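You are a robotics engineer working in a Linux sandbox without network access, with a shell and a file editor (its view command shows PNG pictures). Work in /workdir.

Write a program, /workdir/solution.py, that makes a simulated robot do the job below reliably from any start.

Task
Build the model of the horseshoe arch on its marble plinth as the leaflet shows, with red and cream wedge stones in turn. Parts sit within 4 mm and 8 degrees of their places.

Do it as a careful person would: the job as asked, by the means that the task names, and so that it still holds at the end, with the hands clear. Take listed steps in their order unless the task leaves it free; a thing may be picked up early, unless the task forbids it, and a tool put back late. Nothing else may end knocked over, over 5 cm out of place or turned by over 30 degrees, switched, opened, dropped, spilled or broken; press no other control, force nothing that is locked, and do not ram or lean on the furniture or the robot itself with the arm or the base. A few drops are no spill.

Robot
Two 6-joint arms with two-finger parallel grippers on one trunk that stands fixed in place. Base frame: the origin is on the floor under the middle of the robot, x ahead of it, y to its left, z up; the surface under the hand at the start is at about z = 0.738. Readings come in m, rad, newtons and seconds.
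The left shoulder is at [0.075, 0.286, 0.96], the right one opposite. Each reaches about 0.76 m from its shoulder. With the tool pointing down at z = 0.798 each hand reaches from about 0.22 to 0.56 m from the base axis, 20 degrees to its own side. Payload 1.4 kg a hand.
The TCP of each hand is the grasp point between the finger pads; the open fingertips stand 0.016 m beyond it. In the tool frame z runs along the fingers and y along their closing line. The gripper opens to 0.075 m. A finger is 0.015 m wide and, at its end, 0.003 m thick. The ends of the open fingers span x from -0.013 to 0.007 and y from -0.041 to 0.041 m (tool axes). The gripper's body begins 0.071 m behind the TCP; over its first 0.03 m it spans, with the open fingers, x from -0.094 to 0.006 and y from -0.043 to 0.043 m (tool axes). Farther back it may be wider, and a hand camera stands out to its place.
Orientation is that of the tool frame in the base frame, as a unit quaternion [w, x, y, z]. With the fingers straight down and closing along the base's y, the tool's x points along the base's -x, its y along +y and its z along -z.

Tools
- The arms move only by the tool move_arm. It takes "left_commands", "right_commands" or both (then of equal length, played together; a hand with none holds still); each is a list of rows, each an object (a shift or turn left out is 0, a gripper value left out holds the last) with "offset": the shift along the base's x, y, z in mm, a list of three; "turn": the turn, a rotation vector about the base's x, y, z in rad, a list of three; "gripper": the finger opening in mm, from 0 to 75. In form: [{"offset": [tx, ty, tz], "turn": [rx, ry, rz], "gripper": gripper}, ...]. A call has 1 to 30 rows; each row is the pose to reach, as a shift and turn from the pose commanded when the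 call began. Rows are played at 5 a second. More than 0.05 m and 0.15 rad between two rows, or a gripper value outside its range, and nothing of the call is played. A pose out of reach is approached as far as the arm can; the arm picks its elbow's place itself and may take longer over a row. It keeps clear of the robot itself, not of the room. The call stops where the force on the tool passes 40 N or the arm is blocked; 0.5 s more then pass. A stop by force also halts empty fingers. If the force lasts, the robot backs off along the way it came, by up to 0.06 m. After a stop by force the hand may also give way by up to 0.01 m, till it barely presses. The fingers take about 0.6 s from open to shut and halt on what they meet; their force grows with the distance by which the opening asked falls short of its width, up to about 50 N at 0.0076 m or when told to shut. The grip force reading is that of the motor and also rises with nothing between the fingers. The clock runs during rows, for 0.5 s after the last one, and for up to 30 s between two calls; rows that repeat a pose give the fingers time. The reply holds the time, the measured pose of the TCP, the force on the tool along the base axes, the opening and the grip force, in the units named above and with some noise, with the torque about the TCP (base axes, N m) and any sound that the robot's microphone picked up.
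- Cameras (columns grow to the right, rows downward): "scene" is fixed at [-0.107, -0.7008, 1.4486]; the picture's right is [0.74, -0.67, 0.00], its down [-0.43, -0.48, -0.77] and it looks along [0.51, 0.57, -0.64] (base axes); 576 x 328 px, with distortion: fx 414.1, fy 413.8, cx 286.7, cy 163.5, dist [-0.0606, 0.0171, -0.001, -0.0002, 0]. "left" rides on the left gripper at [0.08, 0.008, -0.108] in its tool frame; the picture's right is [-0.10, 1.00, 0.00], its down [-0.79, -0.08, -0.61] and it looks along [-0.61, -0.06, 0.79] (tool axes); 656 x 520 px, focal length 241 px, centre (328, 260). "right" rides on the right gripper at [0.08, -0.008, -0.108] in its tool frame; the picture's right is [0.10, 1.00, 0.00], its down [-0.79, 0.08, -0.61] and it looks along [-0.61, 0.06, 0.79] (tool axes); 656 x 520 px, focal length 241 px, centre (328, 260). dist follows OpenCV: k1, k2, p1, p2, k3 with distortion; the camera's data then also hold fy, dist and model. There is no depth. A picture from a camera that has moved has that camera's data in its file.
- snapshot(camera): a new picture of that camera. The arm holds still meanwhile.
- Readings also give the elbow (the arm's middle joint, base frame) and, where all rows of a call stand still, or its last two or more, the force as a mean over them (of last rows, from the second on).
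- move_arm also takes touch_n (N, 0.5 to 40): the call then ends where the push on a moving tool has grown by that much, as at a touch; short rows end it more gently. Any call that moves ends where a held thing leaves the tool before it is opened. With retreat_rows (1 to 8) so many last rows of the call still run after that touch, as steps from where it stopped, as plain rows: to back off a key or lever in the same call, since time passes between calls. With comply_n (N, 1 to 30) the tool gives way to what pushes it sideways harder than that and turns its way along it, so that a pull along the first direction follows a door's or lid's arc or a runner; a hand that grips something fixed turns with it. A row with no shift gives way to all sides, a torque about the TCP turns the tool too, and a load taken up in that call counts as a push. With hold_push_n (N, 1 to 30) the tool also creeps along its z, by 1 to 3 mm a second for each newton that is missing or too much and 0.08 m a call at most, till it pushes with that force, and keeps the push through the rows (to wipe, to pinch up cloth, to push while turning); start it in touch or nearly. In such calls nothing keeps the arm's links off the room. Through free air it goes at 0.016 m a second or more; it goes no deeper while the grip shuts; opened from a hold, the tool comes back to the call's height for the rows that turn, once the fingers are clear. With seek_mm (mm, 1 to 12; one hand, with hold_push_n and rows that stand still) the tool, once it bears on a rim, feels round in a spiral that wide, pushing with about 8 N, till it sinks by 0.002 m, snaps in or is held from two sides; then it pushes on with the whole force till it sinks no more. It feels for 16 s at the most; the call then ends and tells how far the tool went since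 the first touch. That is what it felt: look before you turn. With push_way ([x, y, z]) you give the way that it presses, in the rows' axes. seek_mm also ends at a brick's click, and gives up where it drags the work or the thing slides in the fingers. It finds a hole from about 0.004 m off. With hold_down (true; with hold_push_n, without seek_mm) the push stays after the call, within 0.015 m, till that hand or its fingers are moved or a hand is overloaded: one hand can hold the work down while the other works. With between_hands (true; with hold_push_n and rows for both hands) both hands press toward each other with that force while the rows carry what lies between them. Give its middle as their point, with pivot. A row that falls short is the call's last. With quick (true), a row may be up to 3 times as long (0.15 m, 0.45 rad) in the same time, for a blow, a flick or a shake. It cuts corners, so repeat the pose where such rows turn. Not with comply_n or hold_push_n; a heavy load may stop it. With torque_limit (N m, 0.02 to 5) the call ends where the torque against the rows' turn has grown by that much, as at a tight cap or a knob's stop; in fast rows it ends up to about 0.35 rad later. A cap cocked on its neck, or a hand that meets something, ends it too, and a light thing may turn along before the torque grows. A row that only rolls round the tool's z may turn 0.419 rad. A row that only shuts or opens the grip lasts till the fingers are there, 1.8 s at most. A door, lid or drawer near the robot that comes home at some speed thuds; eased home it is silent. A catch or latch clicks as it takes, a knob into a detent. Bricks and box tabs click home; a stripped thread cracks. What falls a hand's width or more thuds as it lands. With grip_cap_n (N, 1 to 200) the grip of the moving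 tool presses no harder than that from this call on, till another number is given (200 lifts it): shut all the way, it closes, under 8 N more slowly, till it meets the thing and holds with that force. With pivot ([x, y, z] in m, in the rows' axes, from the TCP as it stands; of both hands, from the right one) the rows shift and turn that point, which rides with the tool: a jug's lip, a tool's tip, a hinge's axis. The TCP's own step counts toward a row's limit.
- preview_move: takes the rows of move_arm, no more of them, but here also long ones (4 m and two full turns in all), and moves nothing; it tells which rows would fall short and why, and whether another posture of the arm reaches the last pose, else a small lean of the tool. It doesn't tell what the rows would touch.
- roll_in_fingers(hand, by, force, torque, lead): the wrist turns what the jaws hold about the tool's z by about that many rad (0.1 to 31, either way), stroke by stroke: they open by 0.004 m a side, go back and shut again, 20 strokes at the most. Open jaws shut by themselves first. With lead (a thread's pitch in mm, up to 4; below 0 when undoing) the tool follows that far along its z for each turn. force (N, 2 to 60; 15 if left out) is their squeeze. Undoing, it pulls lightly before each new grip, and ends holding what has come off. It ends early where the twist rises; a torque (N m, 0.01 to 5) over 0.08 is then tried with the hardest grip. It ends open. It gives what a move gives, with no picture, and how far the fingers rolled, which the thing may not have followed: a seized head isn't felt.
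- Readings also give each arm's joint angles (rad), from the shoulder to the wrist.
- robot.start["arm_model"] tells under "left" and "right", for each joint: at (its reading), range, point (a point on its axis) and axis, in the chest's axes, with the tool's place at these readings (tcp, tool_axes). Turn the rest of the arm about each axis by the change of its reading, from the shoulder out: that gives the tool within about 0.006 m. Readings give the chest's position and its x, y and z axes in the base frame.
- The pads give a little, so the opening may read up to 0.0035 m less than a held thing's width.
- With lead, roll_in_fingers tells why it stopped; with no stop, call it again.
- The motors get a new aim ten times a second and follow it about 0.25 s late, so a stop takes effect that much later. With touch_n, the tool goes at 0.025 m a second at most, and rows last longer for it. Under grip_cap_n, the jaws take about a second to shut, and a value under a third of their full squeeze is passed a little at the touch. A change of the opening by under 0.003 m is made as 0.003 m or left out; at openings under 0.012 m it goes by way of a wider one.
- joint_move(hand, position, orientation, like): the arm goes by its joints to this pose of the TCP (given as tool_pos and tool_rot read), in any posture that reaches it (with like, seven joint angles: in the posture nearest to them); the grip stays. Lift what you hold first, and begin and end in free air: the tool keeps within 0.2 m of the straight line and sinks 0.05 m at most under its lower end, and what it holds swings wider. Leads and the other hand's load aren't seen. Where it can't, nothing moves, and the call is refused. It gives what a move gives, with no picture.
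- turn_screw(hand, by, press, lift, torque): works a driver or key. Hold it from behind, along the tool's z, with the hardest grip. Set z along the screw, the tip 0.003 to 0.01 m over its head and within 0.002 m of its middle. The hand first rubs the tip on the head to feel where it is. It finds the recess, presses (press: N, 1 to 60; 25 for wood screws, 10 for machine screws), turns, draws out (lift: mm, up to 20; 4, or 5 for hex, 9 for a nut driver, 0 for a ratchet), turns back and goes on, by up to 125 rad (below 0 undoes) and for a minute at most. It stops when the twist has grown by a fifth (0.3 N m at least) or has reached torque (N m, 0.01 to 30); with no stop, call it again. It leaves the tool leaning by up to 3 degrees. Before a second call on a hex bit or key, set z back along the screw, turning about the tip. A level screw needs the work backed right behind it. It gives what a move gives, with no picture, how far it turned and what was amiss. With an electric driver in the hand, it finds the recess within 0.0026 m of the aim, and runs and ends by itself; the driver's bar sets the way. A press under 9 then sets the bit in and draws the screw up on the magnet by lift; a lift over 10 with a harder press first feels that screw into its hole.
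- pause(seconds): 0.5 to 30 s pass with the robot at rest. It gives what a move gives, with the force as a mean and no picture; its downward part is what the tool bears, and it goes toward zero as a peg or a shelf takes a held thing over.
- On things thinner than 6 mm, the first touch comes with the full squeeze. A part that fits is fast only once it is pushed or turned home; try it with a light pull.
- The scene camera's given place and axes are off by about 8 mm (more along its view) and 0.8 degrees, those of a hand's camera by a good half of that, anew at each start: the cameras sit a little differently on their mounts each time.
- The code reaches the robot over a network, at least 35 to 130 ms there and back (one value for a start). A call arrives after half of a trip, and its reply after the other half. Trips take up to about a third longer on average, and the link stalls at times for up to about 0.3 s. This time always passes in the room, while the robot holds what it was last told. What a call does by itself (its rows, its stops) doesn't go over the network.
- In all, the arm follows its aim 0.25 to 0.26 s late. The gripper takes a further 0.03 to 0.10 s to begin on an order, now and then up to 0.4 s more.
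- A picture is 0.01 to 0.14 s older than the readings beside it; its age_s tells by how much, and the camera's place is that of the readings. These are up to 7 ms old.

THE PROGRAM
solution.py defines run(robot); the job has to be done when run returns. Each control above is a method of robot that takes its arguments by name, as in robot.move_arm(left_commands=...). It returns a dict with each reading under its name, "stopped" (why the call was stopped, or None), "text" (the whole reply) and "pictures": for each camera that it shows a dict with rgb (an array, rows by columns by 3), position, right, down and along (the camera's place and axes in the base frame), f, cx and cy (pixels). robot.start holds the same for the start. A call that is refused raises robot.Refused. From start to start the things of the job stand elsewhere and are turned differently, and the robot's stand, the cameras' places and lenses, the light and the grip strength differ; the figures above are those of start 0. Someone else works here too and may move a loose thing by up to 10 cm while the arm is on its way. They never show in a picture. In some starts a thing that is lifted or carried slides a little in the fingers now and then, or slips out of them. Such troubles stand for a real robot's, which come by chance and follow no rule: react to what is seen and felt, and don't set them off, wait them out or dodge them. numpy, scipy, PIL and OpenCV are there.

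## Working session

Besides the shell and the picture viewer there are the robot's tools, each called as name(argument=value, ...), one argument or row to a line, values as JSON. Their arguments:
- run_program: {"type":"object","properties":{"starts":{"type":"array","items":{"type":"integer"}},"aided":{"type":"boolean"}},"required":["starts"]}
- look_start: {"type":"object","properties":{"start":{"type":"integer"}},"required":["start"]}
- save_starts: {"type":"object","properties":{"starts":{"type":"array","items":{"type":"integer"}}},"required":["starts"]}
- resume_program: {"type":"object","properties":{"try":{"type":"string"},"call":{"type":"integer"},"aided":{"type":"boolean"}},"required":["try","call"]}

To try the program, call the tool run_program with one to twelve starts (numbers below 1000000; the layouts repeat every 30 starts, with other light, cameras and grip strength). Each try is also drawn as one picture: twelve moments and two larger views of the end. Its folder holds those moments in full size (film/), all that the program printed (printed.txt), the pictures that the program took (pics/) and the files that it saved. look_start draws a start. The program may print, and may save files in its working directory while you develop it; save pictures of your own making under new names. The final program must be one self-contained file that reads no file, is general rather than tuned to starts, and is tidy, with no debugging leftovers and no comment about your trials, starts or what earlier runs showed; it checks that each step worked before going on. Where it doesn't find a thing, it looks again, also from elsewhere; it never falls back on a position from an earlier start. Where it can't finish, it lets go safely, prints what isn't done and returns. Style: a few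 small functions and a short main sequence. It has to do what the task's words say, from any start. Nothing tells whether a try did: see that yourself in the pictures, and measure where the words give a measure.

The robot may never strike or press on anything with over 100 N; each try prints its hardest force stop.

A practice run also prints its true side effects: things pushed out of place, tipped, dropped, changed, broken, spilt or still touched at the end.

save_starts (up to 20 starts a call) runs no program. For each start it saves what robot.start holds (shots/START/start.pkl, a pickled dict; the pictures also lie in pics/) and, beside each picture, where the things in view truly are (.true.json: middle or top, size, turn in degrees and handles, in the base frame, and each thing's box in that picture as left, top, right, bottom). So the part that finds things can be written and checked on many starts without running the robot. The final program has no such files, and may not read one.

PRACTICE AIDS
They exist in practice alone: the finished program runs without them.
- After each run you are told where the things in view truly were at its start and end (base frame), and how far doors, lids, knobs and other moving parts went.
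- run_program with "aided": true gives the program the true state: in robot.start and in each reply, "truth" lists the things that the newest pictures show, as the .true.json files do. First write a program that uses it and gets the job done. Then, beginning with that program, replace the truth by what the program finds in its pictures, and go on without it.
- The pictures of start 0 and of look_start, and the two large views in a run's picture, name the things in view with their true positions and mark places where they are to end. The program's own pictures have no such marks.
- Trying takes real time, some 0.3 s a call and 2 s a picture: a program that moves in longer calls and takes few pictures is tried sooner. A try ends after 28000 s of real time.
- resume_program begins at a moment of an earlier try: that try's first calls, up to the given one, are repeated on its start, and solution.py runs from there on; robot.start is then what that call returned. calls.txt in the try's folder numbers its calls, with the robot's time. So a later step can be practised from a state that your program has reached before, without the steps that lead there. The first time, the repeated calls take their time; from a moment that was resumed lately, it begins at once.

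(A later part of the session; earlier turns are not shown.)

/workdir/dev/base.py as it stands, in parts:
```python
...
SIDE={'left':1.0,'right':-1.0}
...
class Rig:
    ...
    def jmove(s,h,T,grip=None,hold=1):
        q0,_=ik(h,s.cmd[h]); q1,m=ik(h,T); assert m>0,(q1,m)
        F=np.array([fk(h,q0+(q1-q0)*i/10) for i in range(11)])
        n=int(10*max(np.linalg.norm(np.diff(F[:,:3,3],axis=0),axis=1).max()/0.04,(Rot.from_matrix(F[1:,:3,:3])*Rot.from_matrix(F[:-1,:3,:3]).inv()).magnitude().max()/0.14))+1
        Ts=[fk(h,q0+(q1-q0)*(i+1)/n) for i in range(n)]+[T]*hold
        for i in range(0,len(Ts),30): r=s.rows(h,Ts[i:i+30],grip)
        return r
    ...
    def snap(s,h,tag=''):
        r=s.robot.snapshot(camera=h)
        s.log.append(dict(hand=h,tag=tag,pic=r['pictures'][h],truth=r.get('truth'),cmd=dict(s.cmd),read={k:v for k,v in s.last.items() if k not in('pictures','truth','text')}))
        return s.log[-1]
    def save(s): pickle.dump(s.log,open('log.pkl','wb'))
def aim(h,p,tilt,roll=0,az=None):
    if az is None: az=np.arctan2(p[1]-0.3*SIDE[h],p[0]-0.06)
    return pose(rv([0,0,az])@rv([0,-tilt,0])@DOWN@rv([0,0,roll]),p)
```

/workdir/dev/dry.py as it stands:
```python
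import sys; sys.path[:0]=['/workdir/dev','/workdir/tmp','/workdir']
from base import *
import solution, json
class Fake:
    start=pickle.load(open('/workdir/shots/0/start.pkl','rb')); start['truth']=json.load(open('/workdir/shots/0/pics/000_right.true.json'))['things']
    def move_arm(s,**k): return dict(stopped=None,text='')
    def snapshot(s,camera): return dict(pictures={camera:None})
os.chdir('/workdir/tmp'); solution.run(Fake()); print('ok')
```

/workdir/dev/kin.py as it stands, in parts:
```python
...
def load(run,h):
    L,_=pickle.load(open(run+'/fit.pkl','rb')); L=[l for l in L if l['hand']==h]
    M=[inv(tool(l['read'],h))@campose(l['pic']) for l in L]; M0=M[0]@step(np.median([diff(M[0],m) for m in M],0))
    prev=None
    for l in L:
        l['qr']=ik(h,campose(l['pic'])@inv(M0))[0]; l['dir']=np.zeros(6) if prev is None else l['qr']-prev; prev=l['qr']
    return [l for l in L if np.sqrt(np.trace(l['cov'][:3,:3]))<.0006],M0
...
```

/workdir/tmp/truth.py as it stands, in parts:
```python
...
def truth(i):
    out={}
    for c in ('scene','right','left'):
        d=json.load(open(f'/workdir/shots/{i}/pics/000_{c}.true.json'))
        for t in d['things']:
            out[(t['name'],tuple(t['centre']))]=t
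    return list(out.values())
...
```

```bash
cd /workdir && cat dev/geo.py && cat dev/fitcams.py && cat tmp/truth.py && python -c "
import pickle;print(pickle.load(open('tmp/P.pkl','rb')))"
```

```text
"""dev: parametric shapes for measuring dimensions"""
from base import *
import cv2
from scipy.spatial import ConvexHull
def unit(v): return v/np.maximum(np.linalg.norm(v,axis=-1,keepdims=True),1e-12)
def apply(T,p): return p@T[:3,:3].T+T[:3,3]
def circle(r,z,x=0,n=48):
    a=np.arange(n)*2*np.pi/n; return np.c_[x+r*np.cos(a),r*np.sin(a),np.full(n,z)]
def prism(profile,y0,y1): return np.array([[(x,y,z) for x,z in profile] for y in (y0,y1)])
def lathe(profile,x=0,n=48): return np.array([circle(r,z,x,n) for r,z in profile])
def loft_edges(rings):
    nxt=np.roll(rings,-1,1); axis=unit(rings[-1].mean(0)-rings[0].mean(0))
    sense=np.sign(np.cross(rings[0],nxt[0]).sum(0)@axis)
    side=sense*unit(np.cross(nxt[:-1]-rings[:-1],rings[1:]-rings[:-1]))
    cap=np.broadcast_to(axis,side[:1].shape); faces=np.concatenate([-cap,side,cap])
    return np.concatenate([np.stack([rings,nxt,faces[:-1],faces[1:]],2),np.stack([rings[:-1],rings[1:],side,np.roll(side,1,1)],2)]).reshape(-1,4,3)
def mark(ring,n):
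    n=np.broadcast_to(n,ring.shape); return np.stack([ring,np.roll(ring,-1,0),n,n],1)
class Shape:
    def __init__(s,lofts,marks=(),pieces=None,counts=None,spacing=0.003):
        e=np.concatenate([loft_edges(l) for l in lofts]+list(marks))
        s.counts=np.ceil(np.linalg.norm(e[:,1]-e[:,0],axis=1)/spacing).astype(int) if counts is None else counts
        t=np.concatenate([(np.arange(n)+.5)/n for n in s.counts])[:,None]; e=np.repeat(e,s.counts,0)
        s.p=e[:,0]*(1-t)+e[:,1]*t; s.t=unit(e[:,1]-e[:,0]); s.n=e[:,2:]
        c=(e[:,2]*e[:,3]).sum(1); s.sharp=(c<0.9)|(c>0.99999)
        s.planes=[np.unique(ConvexHull(l.reshape(-1,3)).equations.round(6),axis=0) for l in (pieces or lofts)]
        s.mid=(s.p.min(0)+s.p.max(0))/2; s.radius=np.linalg.norm(s.p-s.mid,axis=1).max()+.001
    def hides(s,eye,pts,margin):
        d=pts-eye; t=np.clip(((s.mid-eye)*d).sum(1)/(d*d).sum(1),0,1)
        near=np.linalg.norm(eye+d*t[:,None]-s.mid,axis=1)<s.radius+margin
        out=np.zeros(len(pts),bool)
        if near.any():
            for P in s.planes:
                a=P[:,:3]@eye+P[:,3]-margin; b=d[near]@P[:,:3].T+1e-12; t=-a/b
                out[near]|=np.where(b<0,t,0).max(1).clip(0)<np.where(b>0,t,1).min(1).clip(max=1)
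        return out
P0=dict(f_r=19.2,f_h=9,f_t=14,hole=3,s_r=12,c_r=21,c_h=14,c_b=14,sp_l=-30.5,sp_lx=-22,sp_lz=8,sp_i=-15.5,sp_o=24.5,sp_w=15,sp_h=36,sp_c=3,
        w_i=9.8,w_o=16.7,w_h=19.4,w_w=15,t_r=61.5,t_c=27.5,t_o=18.5,t_i=16,t_k=56,t_m=57,p_l=130,p_w=50,p_h=20,rod_x=72,rod_r=2.5,f_H=16,s_H=70,c_H=24)
def arc(r,c,n=48):
    a0=np.arcsin(c/r); a=np.linspace(-a0,np.pi+a0,n); return np.c_[r*np.cos(a),c+r*np.sin(a)]
def build(P,like=None):
    class p: pass
    for k,v in P.items(): setattr(p,k,v/1000)
    up=[0,0,1]; C=lambda k:dict(counts=like[k].counts) if like else {}
    S={}
    S['column foot']=Shape([lathe([(p.f_r,0),(p.f_r,p.f_h),(p.f_t,p.f_H)])],[mark(circle(p.hole,p.f_H,n=16)*[1.02,1.02,1],up)],**C('column foot'))
    S['column shaft']=Shape([lathe([(p.s_r,0),(p.s_r,p.s_H)])],[mark(circle(p.hole,p.s_H,n=16)*[1.02,1.02,1],up)],**C('column shaft'))
    S['column capital']=Shape([lathe([(p.c_b,0),(p.c_r,p.c_h),(p.c_r,p.c_H)])],[mark(circle(p.hole,p.c_H,n=16)*[1.02,1.02,1],up)],**C('column capital'))
    curve=[(p.sp_i+(p.sp_lx-p.sp_i)*u*u,p.sp_h+(p.sp_lz-p.sp_h)*u) for u in np.linspace(0,1,5)]
    prof=np.array([(p.sp_o,0),(p.sp_o,p.sp_h)]+curve+[(p.sp_l,p.sp_lz),(p.sp_l,0)])+[p.sp_c,0]
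    S['springer block']=Shape([prism(prof,-p.sp_w,p.sp_w)],[mark(circle(p.hole*1.02,p.sp_h,p.sp_c,n=16),up)],[prism(prof[i],-p.sp_w,p.sp_w) for i in ([0,1,2,4],[0,4,6],[0,6,7,8])],**C('springer block'))
    w=np.array([(-p.w_i,-p.w_h),(p.w_i,-p.w_h),(p.w_o,p.w_h),(-p.w_o,p.w_h)]); W=prism(w,-p.w_w,p.w_w)
    W=W@rv([0,np.pi/2-np.arctan2(p.w_o-p.w_i,2*p.w_h),0]).T; W[...,2]-=W[...,2].min()
    S['red wedge stone']=S['cream wedge stone']=Shape([W],**C('red wedge stone'))
    S['tympanum panel']=Shape([prism(arc(p.t_r,p.t_c),-p.t_o,-p.t_i),prism(arc(p.t_r,p.t_c),p.t_i,p.t_o),prism(arc(p.t_k,p.t_c),-p.t_i,p.t_i)],
        [mark(prism(arc(p.t_m,p.t_c),s*p.t_o,0)[0],[0,s,0])[:-1] for s in (1,-1)],**C('tympanum panel'))
    S['marble plinth']=Shape([np.array([[(a*(p.p_l-d),b*(p.p_w-d),z) for a,b in ((1,1),(-1,1),(-1,-1),(1,-1))] for d,z in ((0,0),(0,p.p_h),(P.get('p_b',1.5)/1000,P.get('p_H',22)/1000))])]+[lathe([(p.rod_r,p.p_h),(p.rod_r,0.156),(0.001,.16)],s*p.rod_x,16) for s in (1,-1)],spacing=0.005,**C('marble plinth'))
    return S
FING=np.array([(.008,.017),(-.004,.017),(-.04,-.03),(-.094,-.062),(-.094,-.075),(.012,-.075)])
def gripper(width):
    L=[]
    for s in (1,-1):
        a=prism(FING,s*width/2,s*width/2); a[1,:,1]+=s*np.array([.003,.003,.016,.02,.02,.026]); L.append(a)
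    L.append(prism([(-.094,-.066),(-.094,-.2),(.012,-.2),(.012,-.066)],-.065,.065))
    return Shape(L,spacing=.02)
F=240.9; CC=np.array([327.5,259.5])
def proj(pc,f=F): return pc[...,:2]/pc[...,2:]*f+CC
def visible(shape,T,cam,others):
    eye=apply(inv(T),cam[:3,3]); f=np.einsum('ijk,ik->ij',shape.n,unit(eye-shape.p))
    sil=f[:,0]*f[:,1]<0
    i=np.flatnonzero(sil|(shape.sharp&(f.min(1)>0.12)))
    pc=apply(inv(cam)@T,shape.p[i]); uv=proj(pc)
    i=i[(pc[:,2]>0.03)&(np.abs(uv-CC)<CC-6).all(1)]
    if len(i): i=i[~shape.hides(eye,shape.p[i],-0.0004)]
    for S,U in others:
        if len(i): 
            V=inv(U); i=i[~S.hides(apply(V,cam[:3,3]),apply(V@T,shape.p[i]),0.003)]
    return i,sil[i]
MIX=np.array([[.3,.59,.11],[.8,-.8,0],[.4,.4,-.8]],np.float32)
def grads(rgb):
    im=cv2.GaussianBlur(rgb.astype(np.float32)@MIX.T,(0,0),0.6)
    return im,cv2.Sobel(im,-1,1,0)/8,cv2.Sobel(im,-1,0,1)/8
def sample(im,uv): 
    uv=uv.astype(np.float32); return cv2.remap(im,uv[...,0],uv[...,1],cv2.INTER_CUBIC)
def normals(pc,tc):
    d=unit(tc[:,:2]*pc[:,2:]-pc[:,:2]*tc[:,2:]); return np.c_[-d[:,1],d[:,0]]
def strength(G,uv,n,steps):
    at=uv[:,None]+n[:,None]*steps[:,None]
    g=sample(G[1],at)*n[:,None,:1]+sample(G[2],at)*n[:,None,1:]
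    return np.linalg.norm(g,axis=2),g
def find(G,uv,n,sigma):
    R=np.ceil(2.5*sigma+1); steps=np.arange(-R,R+.1,.5); s,g=strength(G,uv,n,steps)
    a,b,c=s[:,:-2],s[:,1:-1],s[:,2:]
    off=steps[1:-1]+.25*(c-a)/np.maximum(2*b-a-c,1e-6)
    score=np.where((b>=a)&(b>c),b/(b+8)*np.exp(-.5*(off/sigma)**2),0)
    k=score.argmax(1); r=np.arange(len(k))
    return off[r,k]*(score[r,k]>0),b[r,k]*(score[r,k]>0),g[r,k+1]
def draw(rgb,uvs,scale=2):
    im=cv2.resize(rgb[:,:,::-1],None,fx=scale,fy=scale,interpolation=cv2.INTER_CUBIC)
    for uv in uvs:
        for u in np.round((uv+.5)*scale-.5).astype(int):
            if 0<=u[0]<im.shape[1] and 0<=u[1]<im.shape[0]: cv2.circle(im,tuple(map(int,u)),0 if scale<2 else 1,(0,255,0),-1)
    return im
def step(d): return pose(rv(d[3:]),d[:3])
def diff(A,B): 
    E=inv(A)@B; return np.r_[E[:3,3],Rot.from_matrix(E[:3,:3]).as_rotvec()]
"""dev: true camera poses from known part places"""
import sys; sys.path[:0]=['/workdir/dev']
from geo import *
def things(L):
    T={}
    for l in L:
        for t in [t for t in l['truth'] if 'leaflet' not in t['name']]: T.setdefault((t['name'],round(t['centre'][0]*500),round(t['centre'][1]*500)),t)
    z0=[t for t in T.values() if t['name'][0]=='m'][0]['foot_top_z'][0]
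    return [[t['name'],pose(rv([0,0,np.radians(t['yaw'])]),[*t['centre'][:2],z0])] for t in T.values()]
def gather(S,objs,cam,l):
    g=(gripper(l['read'][l['hand']+'_width']),cam@inv(campose(l['pic']))@tool(l['read'],l['hand']))
    return [visible(S[k],T,cam,[g]+[(S[k2],U) for k2,U in objs if U is not T and np.linalg.norm(U[:3,3]-T[:3,3])<.3]) for k,T in objs]
def cloud(S,objs,V):
    return np.concatenate([apply(T,S[k].p[i]) for (k,T),(i,_) in zip(objs,V)]),np.concatenate([S[k].t[i]@T[:3,:3].T for (k,T),(i,_) in zip(objs,V)])
def refine(G,P,Tn,cam,cam0,sigmas):
    W=np.diag([1/.02**2]*3+[1/.1**2]*3)
    for sg in sigmas:
        pc=apply(inv(cam),P); n=normals(pc,Tn@cam[:3,:3]); off,s,_=find(G,proj(pc),n,sg)
        g=np.c_[n,-(n*pc[:,:2]).sum(1)/pc[:,2]]*F/pc[:,2:]; J=-np.c_[g,np.cross(pc,g)]; d=np.zeros(6)
        for _ in range(3):
            w=s/(s+8)/(1+((off-J@d)/(sg*.5))**2)**2/sg**2
            d=np.linalg.solve(J.T*w@J+W,J.T@(w*off)+W@diff(cam,cam0))
        cam=cam@step(d)
    return cam,np.mean(s/(s+8)*np.exp(-.5*((off-J@d)/.6)**2))
def locate(S,objs,l,guess=None):
    cam0=campose(l['pic']); G=grads(l['pic']['rgb']); P,Tn=cloud(S,objs,gather(S,objs,cam0,l))
    if len(P)<100: return cam0,0
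    k=max(1,len(P)//300); p,t=P[::k],Tn[::k]
    B=[cv2.GaussianBlur(g,(0,0),2) for g in G]; H=[]
    for a in np.arange(-.14,.141,.014):
        for b in np.arange(-.14,.141,.014):
            for c in (-.06,-.03,0,.03,.06): H.append((a,b,c))
    H=np.array(H); Rs=cam0[:3,:3]@Rot.from_rotvec(H).as_matrix()
    pc=(p-cam0[:3,3])@Rs; n=normals(apply(inv(cam0),p),t@cam0[:3,:3]); uv=proj(pc)
    s=np.linalg.norm(sample(B[1],uv)*n[:,:1]+sample(B[2],uv)*n[:,1:],axis=2); sc=(s/(s+5)).mean(1)
    starts=[cam0@step(np.r_[0,0,0,H[i]]) for i in np.argsort(-sc)[:8]]+([cam0@guess] if guess is not None else [])
    cam=max((refine(G,p,t,c,cam0,[6,6,4,4,3,3,2,2,1.5,1]) for c in starts),key=lambda x:x[1])[0]
    P,Tn=cloud(S,objs,gather(S,objs,cam,l))
    return refine(G,P,Tn,cam,cam0,[3,2,2,1.5,1,1])
def flips(S,objs,L):
    for o in objs:
        if 'wedge' not in o[0] and 'spr' not in o[0]: continue
        sc=[]
        for T in (o[1],o[1]@pose(rv([0,0,np.pi]))):
            v=[]
            for l in L[::2]:
                if l['q']<.2: continue
                i,_=visible(S[o[0]],T,l['cam'],[])
                if len(i):
                    pc=apply(inv(l['cam'])@T,S[o[0]].p[i]); off,s,_=find(grads(l['pic']['rgb']),proj(pc),normals(pc,S[o[0]].t[i]@T[:3,:3].T@l['cam'][:3,:3]),1); v+=list(s/(s+8)*np.exp(-off**2))
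            sc.append((np.mean(v),T))
        print(o[0][:3],round(sc[0][0],2),round(sc[1][0],2),end='; '); o[1]=max(sc,key=lambda x:x[0])[1]
if __name__=='__main__':
    S=build(pickle.load(open('/workdir/tmp/P.pkl','rb')) if os.path.exists('/workdir/tmp/P.pkl') else P0)
    for run in sys.argv[1:]:
        L=pickle.load(open(run+'/log.pkl','rb')); objs=things(L); guess={}
        for l in L:
            l['cam'],l['q']=locate(S,objs,l,guess.get(l['hand']))
            if l['q']>.25: guess[l['hand']]=inv(campose(l['pic']))@l['cam']
        flips(S,objs,L); print(); print(np.round([l['q'] for l in L],2))
        pickle.dump((L,objs),open(run+'/fit.pkl','wb'))
import json, pickle, numpy as np
def truth(i):
    out={}
    for c in ('scene','right','left'):
        d=json.load(open(f'/workdir/shots/{i}/pics/000_{c}.true.json'))
        for t in d['things']:
            out[(t['name'],tuple(t['centre']))]=t
    return list(out.values())
if __name__=='__main__':
    from collections import Counter
    keys=set()
    for i in range(30):
        T=truth(i)
        for t in T: keys|=set(t)
        p=[t for t in T if t['name']=='marble plinth'][0]
        ty=[t for t in T if t['name'].startswith('tymp')]
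        print(i,len(T),p['centre'],p['yaw'],p['size'],p['foot_top_z'], [(t['centre'][:2],t['yaw']) for t in ty])
    print(keys)
    S={}
    for i in range(30):
        for t in truth(i): S.setdefault(t['name'],Counter())[(tuple(t['size']),t['tilt'])]+=1
    for k,v in S.items(): print(k,v)
{'f_r': np.float64(19.544481743203846), 'f_h': np.float64(7.607893935970347), 'f_t': np.float64(14.481727258909753), 'hole': np.float64(3.2773762367673247), 's_r': np.float64(11.694940594111172), 'c_r': np.float64(20.665343479579057), 'c_h': np.float64(12.84510552163777), 'c_b': np.float64(13.735301728198731), 'sp_l': np.float64(-32.017102144443456), 'sp_lx': np.float64(-23.939917275119114), 'sp_lz': np.float64(8.018275688299259), 'sp_i': np.float64(-16.38512764664536), 'sp_o': np.float64(22.83692507441136), 'sp_w': np.float64(14.941475998114411), 'sp_h': np.float64(35.74587403247485), 'sp_c': np.float64(4.036344268313547), 'w_i': np.float64(9.418447815623496), 'w_o': np.float64(16.247089419387187), 'w_h': np.float64(19.378952178153455), 'w_w': np.float64(14.894486059757064), 't_r': np.float64(61.450814820783506), 't_c': np.float64(27.371934721497816), 't_o': np.float64(18.410288681903374), 't_i': np.float64(15.85113841172811), 't_k': np.float64(56.62928786186969), 't_m': np.float64(56.65149860736845), 'p_l': np.float64(129.5540157341347), 'p_w': np.float64(49.24144295209243), 'p_h': np.float64(20.901653523132552), 'rod_x': np.float64(71.80692526579573), 'rod_r': np.float64(2.9442808164589316), 'f_H': np.float64(15.83566713665837), 's_H': np.float64(69.87290292852668), 'c_H': np.float64(23.80490875406163)}
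```

View /workdir/start0/pics/000_scene.png

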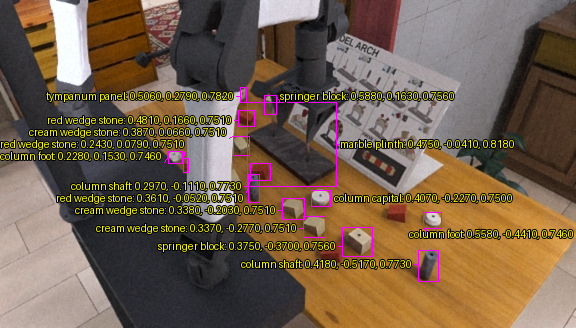

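```bash
cd /workdir && export OMP_NUM_THREADS=1 && cat dev/kin.py dev/kin2.py dev/fing.py | head -150; ls tmp runs; python - <<'E'
import pickle,cv2,numpy as np
L=pickle.load(open('runs/007_start9/log.pkl','rb'))
S=[l for l in L if l['tag']=='survey']
print(len(S))
im=np.vstack([np.hstack([l['pic']['rgb'][:,:,::-1] for l in S[i:i+3]]) for i in (0,3)])
cv2.imwrite('tmp/a.png',im)
E
```

```text
import sys; sys.path[:0]=['/workdir/dev']
from geo import *
from scipy.optimize import least_squares
np.set_printoptions(precision=1,suppress=True,linewidth=200,formatter={'float':lambda x:f'{x:6.1f}'})
def load(run,h):
    L,_=pickle.load(open(run+'/fit.pkl','rb')); L=[l for l in L if l['hand']==h]
    M=[inv(tool(l['read'],h))@campose(l['pic']) for l in L]; M0=M[0]@step(np.median([diff(M[0],m) for m in M],0))
    prev=None
    for l in L:
        l['qr']=ik(h,campose(l['pic'])@inv(M0))[0]; l['dir']=np.zeros(6) if prev is None else l['qr']-prev; prev=l['qr']
    return [l for l in L if np.sqrt(np.trace(l['cov'][:3,:3]))<.0006],M0
def torques(h,q):
    Fr=frames(h,q); pts=[(1,[0,0,.13],1.4),(2,[-.05,0,.12],.95),(3,[-.03,0,.06],.45),(4,[0,0,.035],.4),(5,[0,0,.08],.6)]
    ax=[Fr[0][:3,2]*-SIDE[h],Fr[1][:3,1],Fr[2][:3,1],Fr[3][:3,1],Fr[4][:3,0]*-SIDE[h],Fr[5][:3,2]*-SIDE[h]]
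    return np.array([sum(np.cross(apply(Fr[k],np.array(p))-Fr[j][:3,3],[0,0,-9.81*m])@ax[j] for k,p,m in pts if k>=j) for j in range(6)])
if __name__=='__main__':
  for run in ['runs/005_start0','runs/007_start4','runs/007_start9','runs/007_start12']:
    for h in SIDE:
        L,M0=load(run,h); tau=[torques(h,l['qr']) for l in L]
        raw=np.array([diff(campose(l['pic'])@inv(M0),l['cam']@inv(M0)) for l in L])*1000
        print(run,h,len(L),'raw',raw.mean(0),raw.std(0))
        def res(x): return np.array([diff(fk(h,l['qr']+(x[:6]+x[12:18]*t+x[18:24]*np.tanh(l['dir']/.03))/1000),l['cam']@inv(step(x[6:12]/1000)@M0)) for l,t in zip(L,tau)])*1000
        for name,sd in (('off',[50]*6+[4,4,4,8,8,8]+[1e-3]*12),('all',[50]*6+[4,4,4,8,8,8]+[30]*12)):
            x=least_squares(lambda x:np.r_[(res(x)/[1,1,1,3,3,3]).ravel(),x/sd],np.zeros(24)).x
            print('  ',name,'res',res(x).std(0))
        print('    off',x[:6],'mount',x[6:12],'\n    sag',x[12:18],'dir  ',x[18:])
from kin import *
from scipy.optimize import minimize
def adj(T):
    R=T[:3,:3]; A=np.zeros((6,6)); A[:3,:3]=A[3:,3:]=R; A[:3,3:]=np.cross(T[:3,3],R.T).T; return A
D=[]
for run in ['runs/005_start0','runs/007_start4','runs/007_start9','runs/007_start12']:
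    for h in SIDE:
        L,_=pickle.load(open(run+'/fit.pkl','rb')); L=[l for l in L if l['hand']==h]
        M=[inv(tool(l['read'],h))@campose(l['pic']) for l in L]; M0=M[0]@step(np.median([diff(M[0],m) for m in M],0)); prev=None
        if run.endswith('t0'): print(h,M0[:3,3]*1e4,Rot.from_matrix(M0[:3,:3]).as_rotvec()*1e4)
        for l in L: l['qr']=ik(h,campose(l['pic'])@inv(M0))[0]; l['dir']=np.zeros(6) if prev is None else l['qr']-prev; prev=l['qr']
        def res(x): return np.array([diff(fk(h,l['qr']+x[:6])@M0@step(x[6:]),l['cam']) for l in L])
        x=least_squares(lambda x:np.r_[(res(x)/[1,1,1,3,3,3]*1000).ravel(),x/([.05]*6+[.004]*3+[.008]*3)],np.zeros(12),loss='soft_l1').x
        r=res(x); G={}; ok=[]
        for l,e in zip(L,r):
            if np.abs(e[:3]).max()>.012: print('skip',e*1000); continue
            ok.append((l,e))
            q=l['qr']; Fr=frames(h,q+x[:6]); C=inv(Fr[-1]@M0); A=[adj(C@f) for f in Fr[:6]]; s=SIDE[h]
            Jq=np.column_stack([A[0][:,5]*-s,A[1][:,4],A[2][:,4],A[3][:,4],A[4][:,3]*-s,A[5][:,5]*-s]); t=torques(h,q); B=adj(C@pose(p=[.06,.3*s,.9]))
            g=dict(off=Jq,mount_t=np.eye(6)[:,:3],mount_r=np.eye(6)[:,3:],base_t=B[:,:3],base_r=B[:,3:],link_t=np.hstack([a[:,:3] for a in A]),link_r=np.hstack([a[:,3:] for a in A]),
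                   sag_big=(Jq*t)[:,1:3],sag_small=(Jq*t)[:,3:5],play=(Jq*np.tanh(t/.05))[:,1:5],dir=Jq*np.tanh(l['dir']/.03),gain=Jq*q,sin1=np.hstack([Jq*np.sin(q),Jq*np.cos(q)]),sin2=np.hstack([Jq*np.sin(2*q),Jq*np.cos(2*q)]))
            for k,v in g.items(): G.setdefault(k,[]).append(v)
        from scipy.linalg import block_diag
        K={k:np.vstack(v)@np.vstack(v).T for k,v in G.items()}; K['noise_big']=block_diag(*[j[:,:3]@j[:,:3].T for j in G['off']]); K['noise_small']=block_diag(*[j[:,3:]@j[:,3:].T for j in G['off']])
        y=np.concatenate([e for l,e in ok])+np.vstack(G['off'])@x[:6]+np.tile(x[6:],len(ok))
        D.append((y,K,block_diag(*[l['cov']*4 for l,e in ok]),G))
keys=list(K)
def nll(v):
    s=0; g=np.zeros(len(v))
    for y,K,N,_ in D:
        C=N+sum(np.exp(2*a)*K[k] for a,k in zip(v,keys)); Ci=inv(C); al=Ci@y; s+=.5*y@al+.5*np.linalg.slogdet(C)[1]
        g+=[np.exp(2*a)*((Ci-np.outer(al,al))*K[k]).sum() for a,k in zip(v,keys)]
    return s,g
v=minimize(nll,np.full(len(keys),np.log(.003)),jac=True,method='L-BFGS-B').x
print({k:round(float(np.exp(a)*1000),2) for k,a in zip(keys,v)})
for y,K,N,G in D:
    al=inv(N+sum(np.exp(2*a)*K[k] for a,k in zip(v,keys)))@y
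    print(*[f"{k} {np.exp(2*v[keys.index(k)])*np.vstack(G[k]).T@al*1000}" for k in ('sag_big','sag_small','play','dir')])
from kin import *
def calib(run,h):
    L,_=pickle.load(open(run+'/fit.pkl','rb')); L=[l for l in L if l['hand']==h]
    M=[inv(tool(l['read'],h))@campose(l['pic']) for l in L]; M0=M[0]@step(np.median([diff(M[0],m) for m in M],0)); prev=None
    for l in L:
        q=ik(h,campose(l['pic'])@inv(M0))[0]; d=np.zeros(6) if prev is None else q-prev; prev=q
        l['qr']=bent(h,q)-np.tanh(d/.03)*[.0019,0,0,0,.0007,.0007]; l['W']=np.linalg.cholesky(inv(l['cov']*4+np.diag([.0004**2]*3+[.001**2]*3))).T
    B=pose(p=[.06,.3*SIDE[h],.9]); tl=lambda x,q:B@step(x[12:])@inv(B)@fk(h,q+x[:6])
    x=least_squares(lambda x:np.r_[np.concatenate([l['W']@diff(l['cam'],tl(x,l['qr'])@M0@step(x[6:12])) for l in L]),x/([.023]*6+[.0035]*3+[.004]*3+[.004]*3+[.01]*3)],np.zeros(18),loss='soft_l1').x
    return L,M0,M0@step(x[6:12]),lambda q:tl(x,bent(h,q))
def bent(h,q):
    t=torques(h,q); return q+t*[0,.00055,.00055,.006,.006,0]+.002*np.tanh(t/.05)
def grid(im,xs,zs,k):
    for i,x in enumerate(xs):
        if abs(x*1000/k-round(x*1000/k))<1e-3: im[:,i]=im[:,i]*.6+[0,90,0]; cv2.putText(im,f'{x*1000:.0f}',(i-8,12),0,.35,(0,255,255))
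    for i,z in enumerate(zs):
        if abs(z*1000/k-round(z*1000/k))<1e-3: im[i]=im[i]*.6+[0,90,0]; cv2.putText(im,f'{z*1000:.0f}',(0,i+4),0,.35,(0,255,255))
    return im
if __name__=='__main__':
    out=[]
    for run,h in (('runs/005_start0','left'),('runs/007_start9','right')):
        L,M0,M,_=calib(run,h)
        g=[np.mean([grads(l['pic']['rgb'])[k][...,0] for l in L],0) for k in (1,2)]; e=np.clip(np.hypot(*g)*9,0,255).astype(np.uint8); e=np.dstack([e]*3); row=[]
        zs=np.arange(-.08,.025,.00025)
        for s in (1,-1):
            xs=np.arange(-.07,.02,.00025); X,Z=np.meshgrid(xs,zs); row.append(grid(sample(e,proj(apply(inv(M),np.dstack([X,X*0+s*.0375,Z])))),xs,zs,10))
            xs=np.arange(-.02,.04,.00025); X,Z=np.meshgrid(xs,zs); row.append(grid(sample(e,proj(apply(inv(M),np.dstack([X*0+.003,s*(X+.0375),Z])))),xs,zs,10))
        out.append(np.hstack(row))
    C={h:calib('runs/005_start0',h) for h in SIDE}; L=pickle.load(open('runs/006_start0/log.pkl','rb')); row=[]
    for i in (0,1,3,4):
        l=L[i]; cam=C['left'][3](ik('left',campose(l['pic'])@inv(C['left'][1]))[0])@C['left'][2]; T=C['right'][3](joints(l['read'],'right'))
        zs=np.arange(-.28,.04,.000625); xs=np.arange(-.16,.12,.000625); X,Z=np.meshgrid(xs,zs)
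        im=(255*(l['pic']['rgb'][...,::-1]/255.)**.5).astype(np.uint8)
        row.append(grid(sample(im,proj(apply(inv(cam)@T,np.dstack([X,X*0,Z] if i<4 else [X*0-.02,X,Z])))),xs,zs,20)); print(apply(inv(T),cam[:3,3])*1000)
    row=np.hstack(row); out=np.vstack(out)
    cv2.imwrite('/workdir/tmp/a.png',np.vstack([np.pad(out,((0,0),(0,row.shape[1]-out.shape[1]),(0,0))),row]))
    E=[]
    for i in range(30):
        d=pickle.load(open(f'shots/{i}/start.pkl','rb')); h='right'; m=d['arm_model'][h]
        E.append(diff(C[h][1],inv(fk(h,np.delete(m['at'],2)))@campose(d['pictures'][h]))*1000)
    print(np.median(np.abs(E),0)*10,np.abs(E).max(0))
runs:
003_start1
004_start0
005_start0
006_start0
007_start12
007_start4
007_start9
008_start9
009_start4

tmp:
P.pkl
a.png
cams.py
cols.pkl
ctl.pkl
hands.png
lay.py
log.pkl
scenes.png
truth.py
12
```

View /workdir/tmp/a.png

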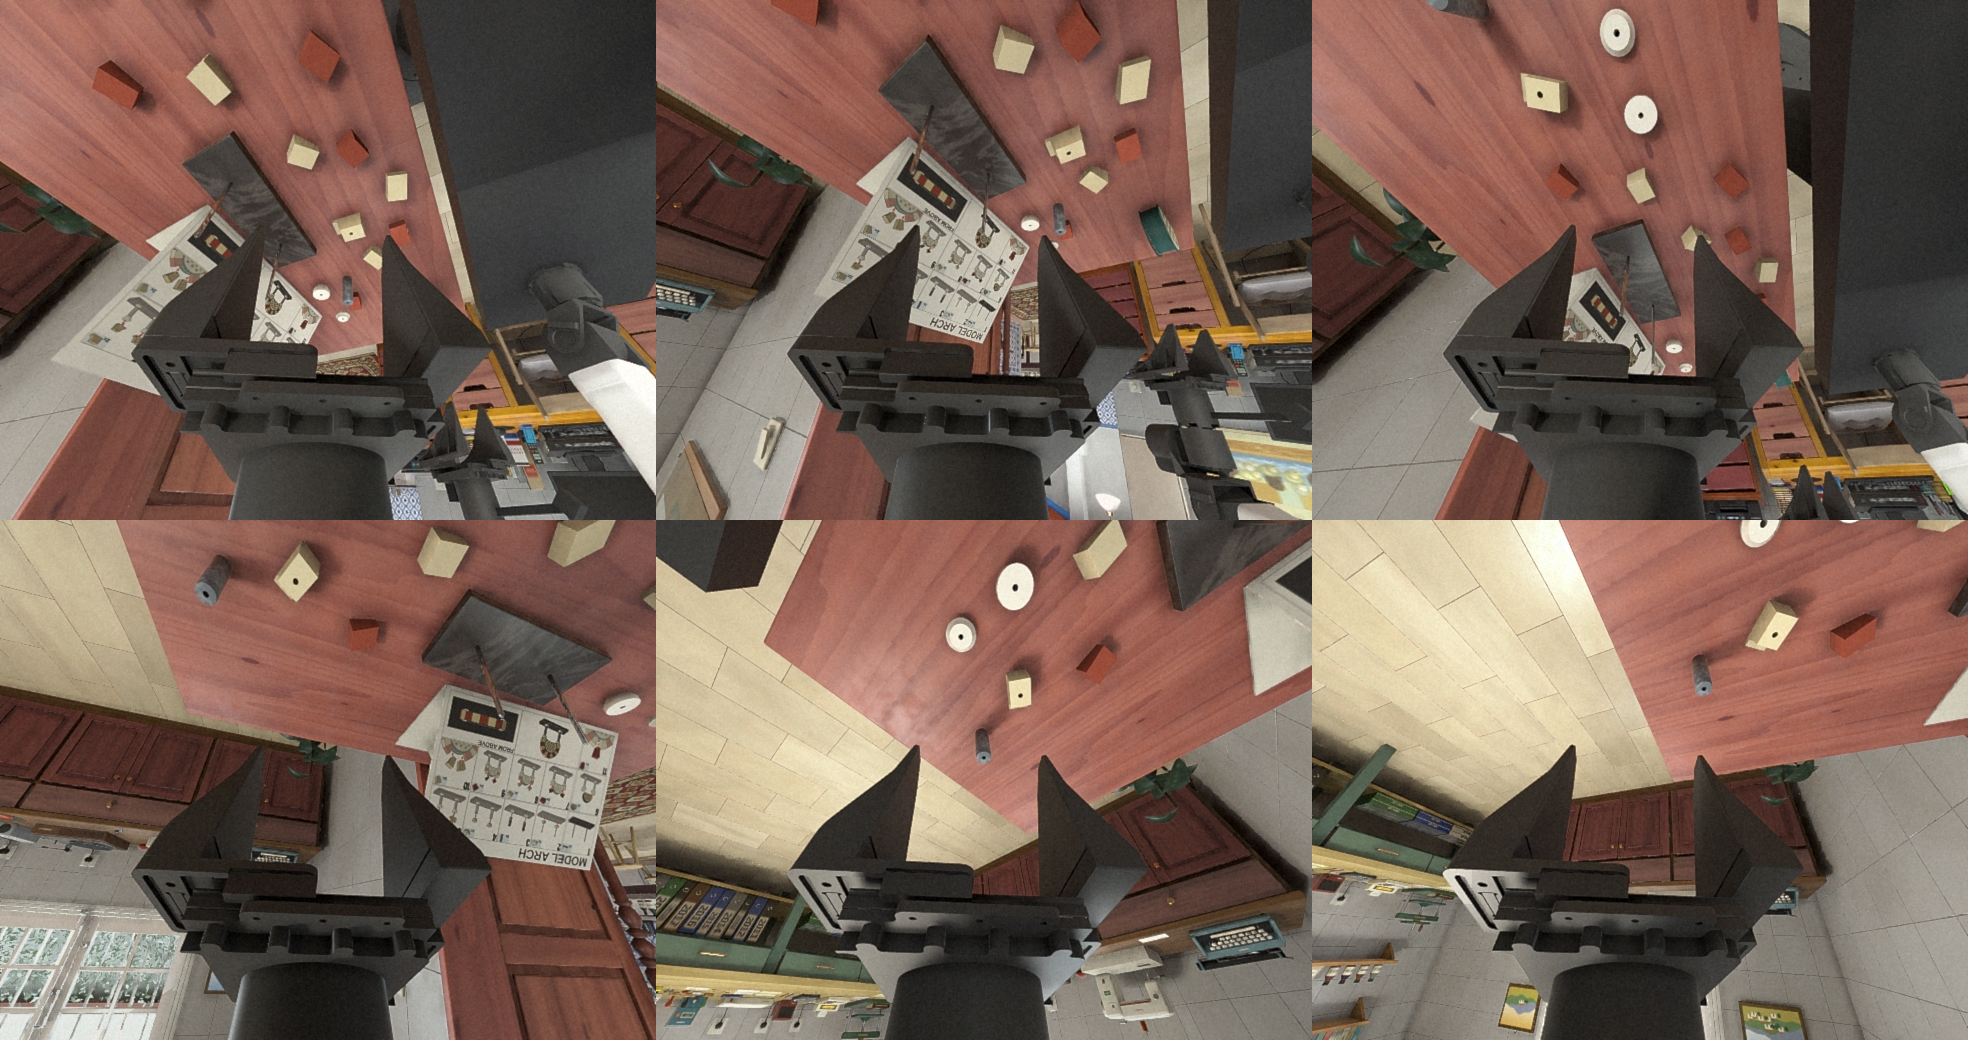

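```bash
cd /workdir && export OMP_NUM_THREADS=1 && python - <<'E'
import pickle,cv2,numpy as np
ims=[]
for i in range(30):
    d=pickle.load(open(f'shots/{i}/start.pkl','rb'))
    im=cv2.resize(d['pictures']['right']['rgb'][:400,:,::-1],None,fx=.5,fy=.5,interpolation=cv2.INTER_AREA).copy()
    cv2.putText(im,str(i),(5,20),0,.7,(0,255,0),2); ims.append(im)
cv2.imwrite('tmp/a.png',np.vstack([np.hstack(ims[i:i+6]) for i in range(0,30,6)]))
import sys; sys.path.insert(0,'tmp')
from truth import truth
for i in range(30):
    T=truth(i); p=[t for t in T if t['name']=='marble plinth'][0]; l=[t for t in T if 'leaf' in t['name']]
    s=''
    if l:
        l=l[0]; a=np.radians(p['yaw']); d=np.array(l['centre'][:2])-p['centre'][:2]
        s=(np.round([d@[np.cos(a),np.sin(a)],d@[-np.sin(a),np.cos(a)]],3),l['centre'],l['yaw'],l['size'])
    print(i,p['centre'],p['yaw'],s)
E
```

```text
0 [0.475, -0.041, 0.818] 88.0 
1 [0.447, -0.021, 0.824] -95.0 
2 [0.524, 0.047, 0.812] -125.0 
3 [0.506, 0.128, 0.814] -84.0 
4 [0.507, 0.058, 0.818] -92.0 
5 [0.475, 0.083, 0.817] -85.0 
6 [0.479, -0.019, 0.822] -100.0 
7 [0.474, 0.026, 0.821] -96.0 
8 [0.498, -0.05, 0.811] -104.0 
9 [0.461, 0.027, 0.817] -94.0 
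10 [0.537, 0.043, 0.825] -98.0 
11 [0.435, 0.118, 0.824] 121.0 
12 [0.484, 0.04, 0.813] -85.0 
13 [0.517, -0.072, 0.817] -85.0 
14 [0.429, -0.009, 0.822] -130.0 
15 [0.507, 0.031, 0.812] -92.0 
16 [0.49, -0.047, 0.82] -89.0 
17 [0.483, 0.025, 0.812] 83.0 
18 [0.459, -0.007, 0.815] -99.0 
19 [0.47, 0.053, 0.82] -82.0 
20 [0.474, -0.055, 0.828] -94.0 
21 [0.519, -0.347, 0.83] -101.0 
22 [0.476, 0.008, 0.822] -86.0 
23 [0.458, 0.051, 0.827] -90.0 
24 [0.483, -0.076, 0.824] -84.0 
25 [0.588, 0.063, 0.829] -92.0 
26 [0.46, 0.018, 0.82] -89.0 
27 [0.492, 0.127, 0.827] -93.0 
28 [0.633, -0.024, 0.829] -97.0 
29 [0.483, 0.071, 0.813] -85.0 
```

View /workdir/tmp/a.png

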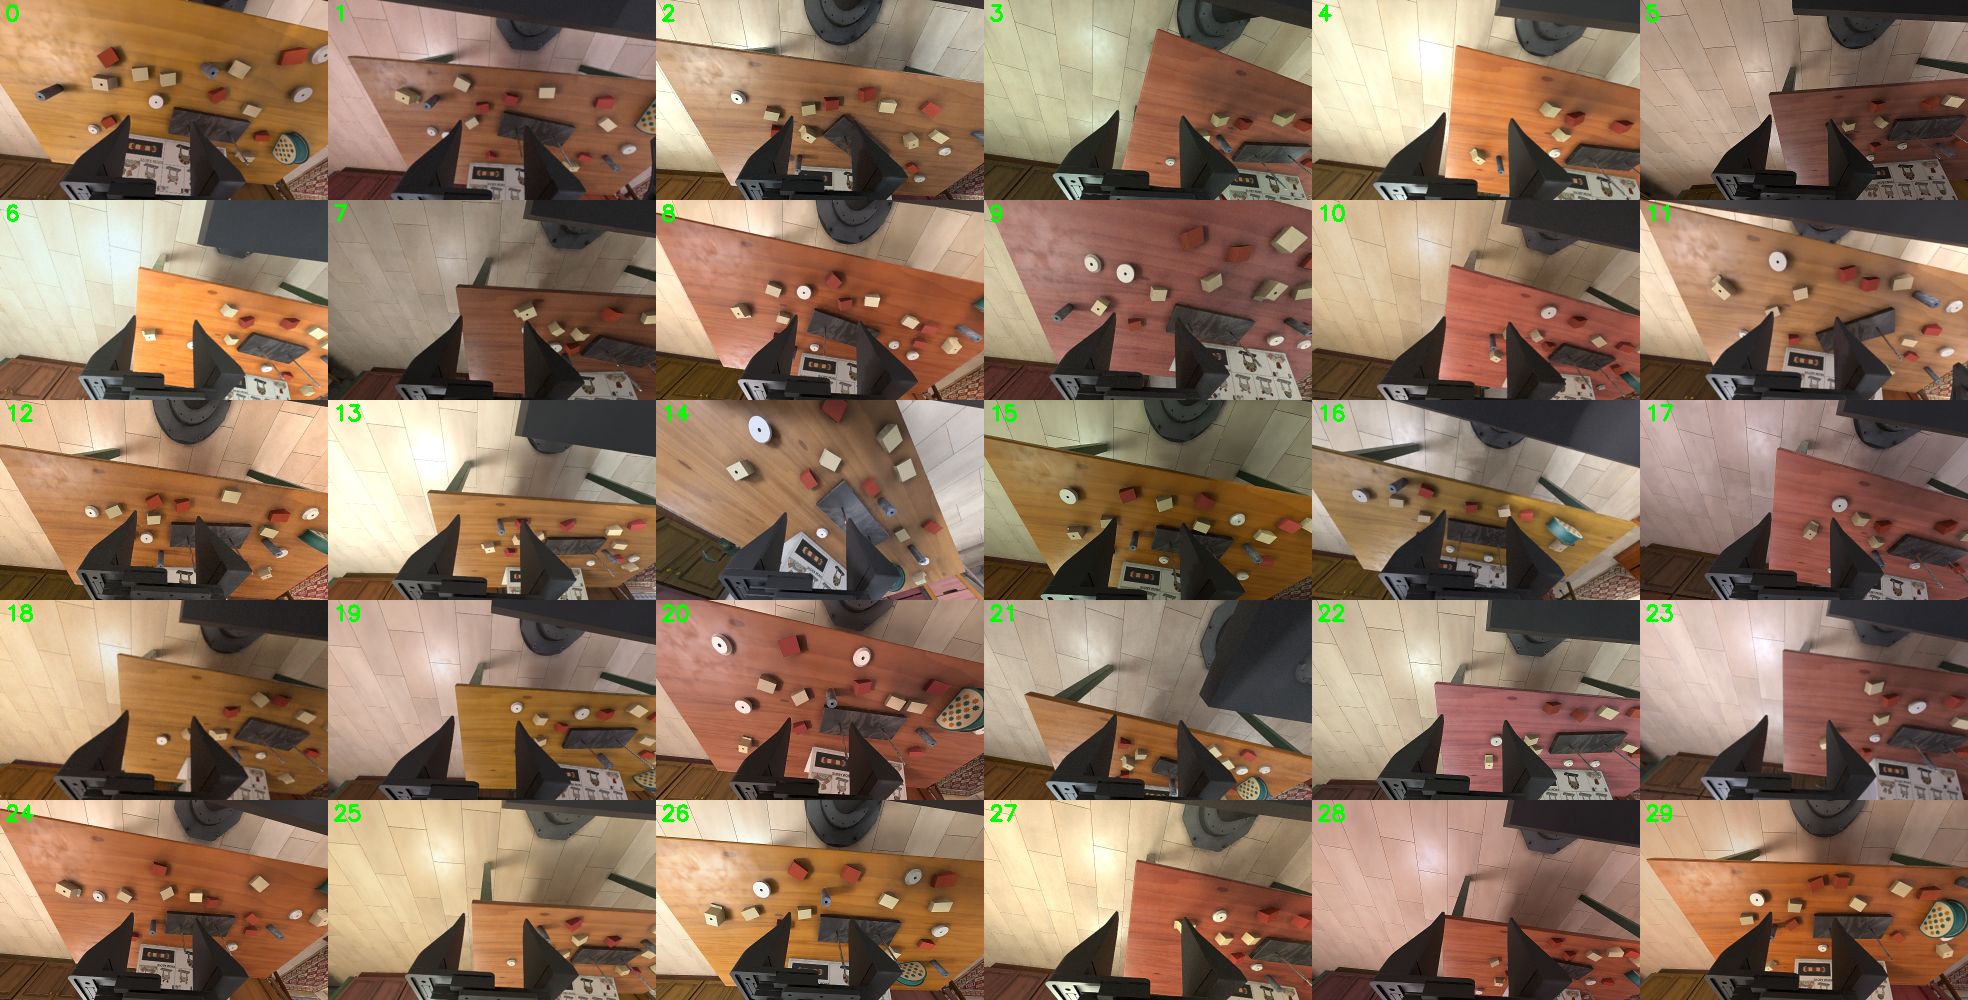

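```bash
cd /workdir && cat > solution.py <<'E'
import sys; sys.path.insert(0,'/workdir/dev')
from base import *
SURVEY=[(-.5,.33,1.04,.35,0),(-.1,.26,1.03,0,.3),(.1,.35,1.06,.5,0),(.25,.3,1.03,.25,-.5),(.9,.3,1.04,.25,.3),(.6,.36,1.08,.5,0),(.75,.46,.98,.4,0),(.3,.46,.98,.4,0),(-.15,.46,.98,.4,0)]
def run(robot):
    g=Rig(robot)
    park=lambda h:g.jmove(h,aim(h,[0.25,0.45*SIDE[h],1.02],0.1),hold=0)
    park('right')
    for h,s in SIDE.items():
        for az,r,z,tilt,roll in SURVEY:
            g.jmove(h,aim(h,[.06+r*np.cos(az),s*(.3-r*np.sin(az)),z],tilt,-s*roll)); g.snap(h,'survey')
        park(h)
    g.log[0]['start']={k:v for k,v in robot.start.items()}
    g.save()
E
export OMP_NUM_THREADS=1; python dev/dry.py | tail -3; rm -f log.pkl; python - <<'E'
import pickle,numpy as np
for i in range(30):
    d=pickle.load(open(f'/workdir/shots/{i}/start.pkl','rb')); print(i,np.round(d['left_tool_pos'],2),np.round(d['right_tool_pos'],2),end=' | ' if i%3<2 else '\n')
print(d['arm_model']['left']); print({k:v for k,v in d['pictures']['left'].items() if k!='rgb'})
E
```

```text
ok
0 [0.27 0.06 0.96] [ 0.33 -0.21  0.98] | 1 [0.3  0.13 0.97] [ 0.28 -0.18  1.02] | 2 [0.33 0.22 0.98] [ 0.32 -0.11  0.96]
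3 [0.29 0.26 1.01] [ 0.3  -0.4   0.95] | 4 [0.25 0.48 1.01] [ 0.28 -0.45  0.96] | 5 [0.29 0.17 0.99] [ 0.29 -0.42  1.01]
6 [0.31 0.13 1.  ] [ 0.25 -0.48  1.  ] | 7 [0.3  0.14 0.96] [ 0.27 -0.45  0.96] | 8 [0.27 0.45 0.99] [ 0.31 -0.13  1.  ]
9 [0.3  0.14 0.98] [ 0.35 -0.19  0.96] | 10 [0.26 0.47 1.01] [ 0.27 -0.45  1.  ] | 11 [0.34 0.25 0.97] [ 0.26 -0.08  0.99]
12 [0.26 0.47 0.95] [ 0.31 -0.12  0.96] | 13 [0.28 0.44 0.96] [ 0.24 -0.48  1.  ] | 14 [0.27 0.46 1.01] [ 0.31 -0.13  0.97]
15 [0.35 0.19 0.95] [ 0.31 -0.13  0.95] | 16 [0.27 0.45 0.98] [ 0.25 -0.1   1.02] | 17 [0.25 0.47 0.96] [ 0.27 -0.46  0.95]
18 [0.3  0.15 0.99] [ 0.27 -0.46  1.02] | 19 [0.34 0.2  0.96] [ 0.29 -0.43  1.02] | 20 [0.27 0.45 1.02] [ 0.34 -0.2   0.97]
21 [0.31 0.35 0.97] [ 0.16 -0.54  0.97] | 22 [0.29 0.16 1.  ] [ 0.26 -0.46  0.99] | 23 [0.3  0.14 1.  ] [ 0.28 -0.44  1.02]
24 [0.29 0.42 0.97] [ 0.31 -0.25  1.03] | 25 [0.33 0.22 1.  ] [ 0.28 -0.44  0.97] | 26 [0.27 0.45 1.  ] [ 0.31 -0.12  0.96]
27 [0.3  0.26 1.  ] [ 0.29 -0.42  0.97] | 28 [0.26 0.46 0.97] [ 0.26 -0.47  1.  ] | 29 [0.32 0.24 1.02] [ 0.32 -0.11  0.99]
{'at': [0.20752, 0.14539, 0.0, 1.50063, 1.49261, 1.56783, 0.20961], 'range': [[-2.58309, 3.01942], [-1.53589, 2.05949], [0.0, 0.0], [0.03491, 3.05433], [-1.53589, 1.53589], [0.03491, 3.10669], [-2.05949, 2.05949]], 'point': [[0.06, 0.3, -0.0409], [0.0796, 0.2959, 0.0], [0.0796, 0.2959, 0.0], [0.117, 0.288, 0.2612], [0.3605, 0.2367, 0.3026], [0.3993, 0.2286, 0.2288], [0.3608, 0.2366, 0.1933]], 'axis': [[0.0, 0.0, -1.0], [0.206, 0.9785, 0.0], [0.0, 0.0, 0.0], [0.206, 0.9785, 0.0], [0.206, 0.9785, 0.0], [0.9785, -0.206, 0.0029], [-0.0022, 0.0035, 1.0]], 'slides': [False, False, False, False, False, False, False], 'tcp': [0.3171, 0.236, 0.0622], 'tool_axes': [[-1.0, -0.0021, -0.0022], [-0.0021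, 1.0, -0.0035], [0.0022, -0.0035, -1.0]]}
{'position': array([0.2366, 0.2435, 1.1296]), 'right': array([ 0.0963,  0.9953, -0.003 ]), 'down': array([ 0.7855, -0.0741,  0.6144]), 'along': array([ 0.6113, -0.0615, -0.789 ]), 'f': 240.9, 'cx': 328.0, 'cy': 260.0, 'age_s': 0.03}
```

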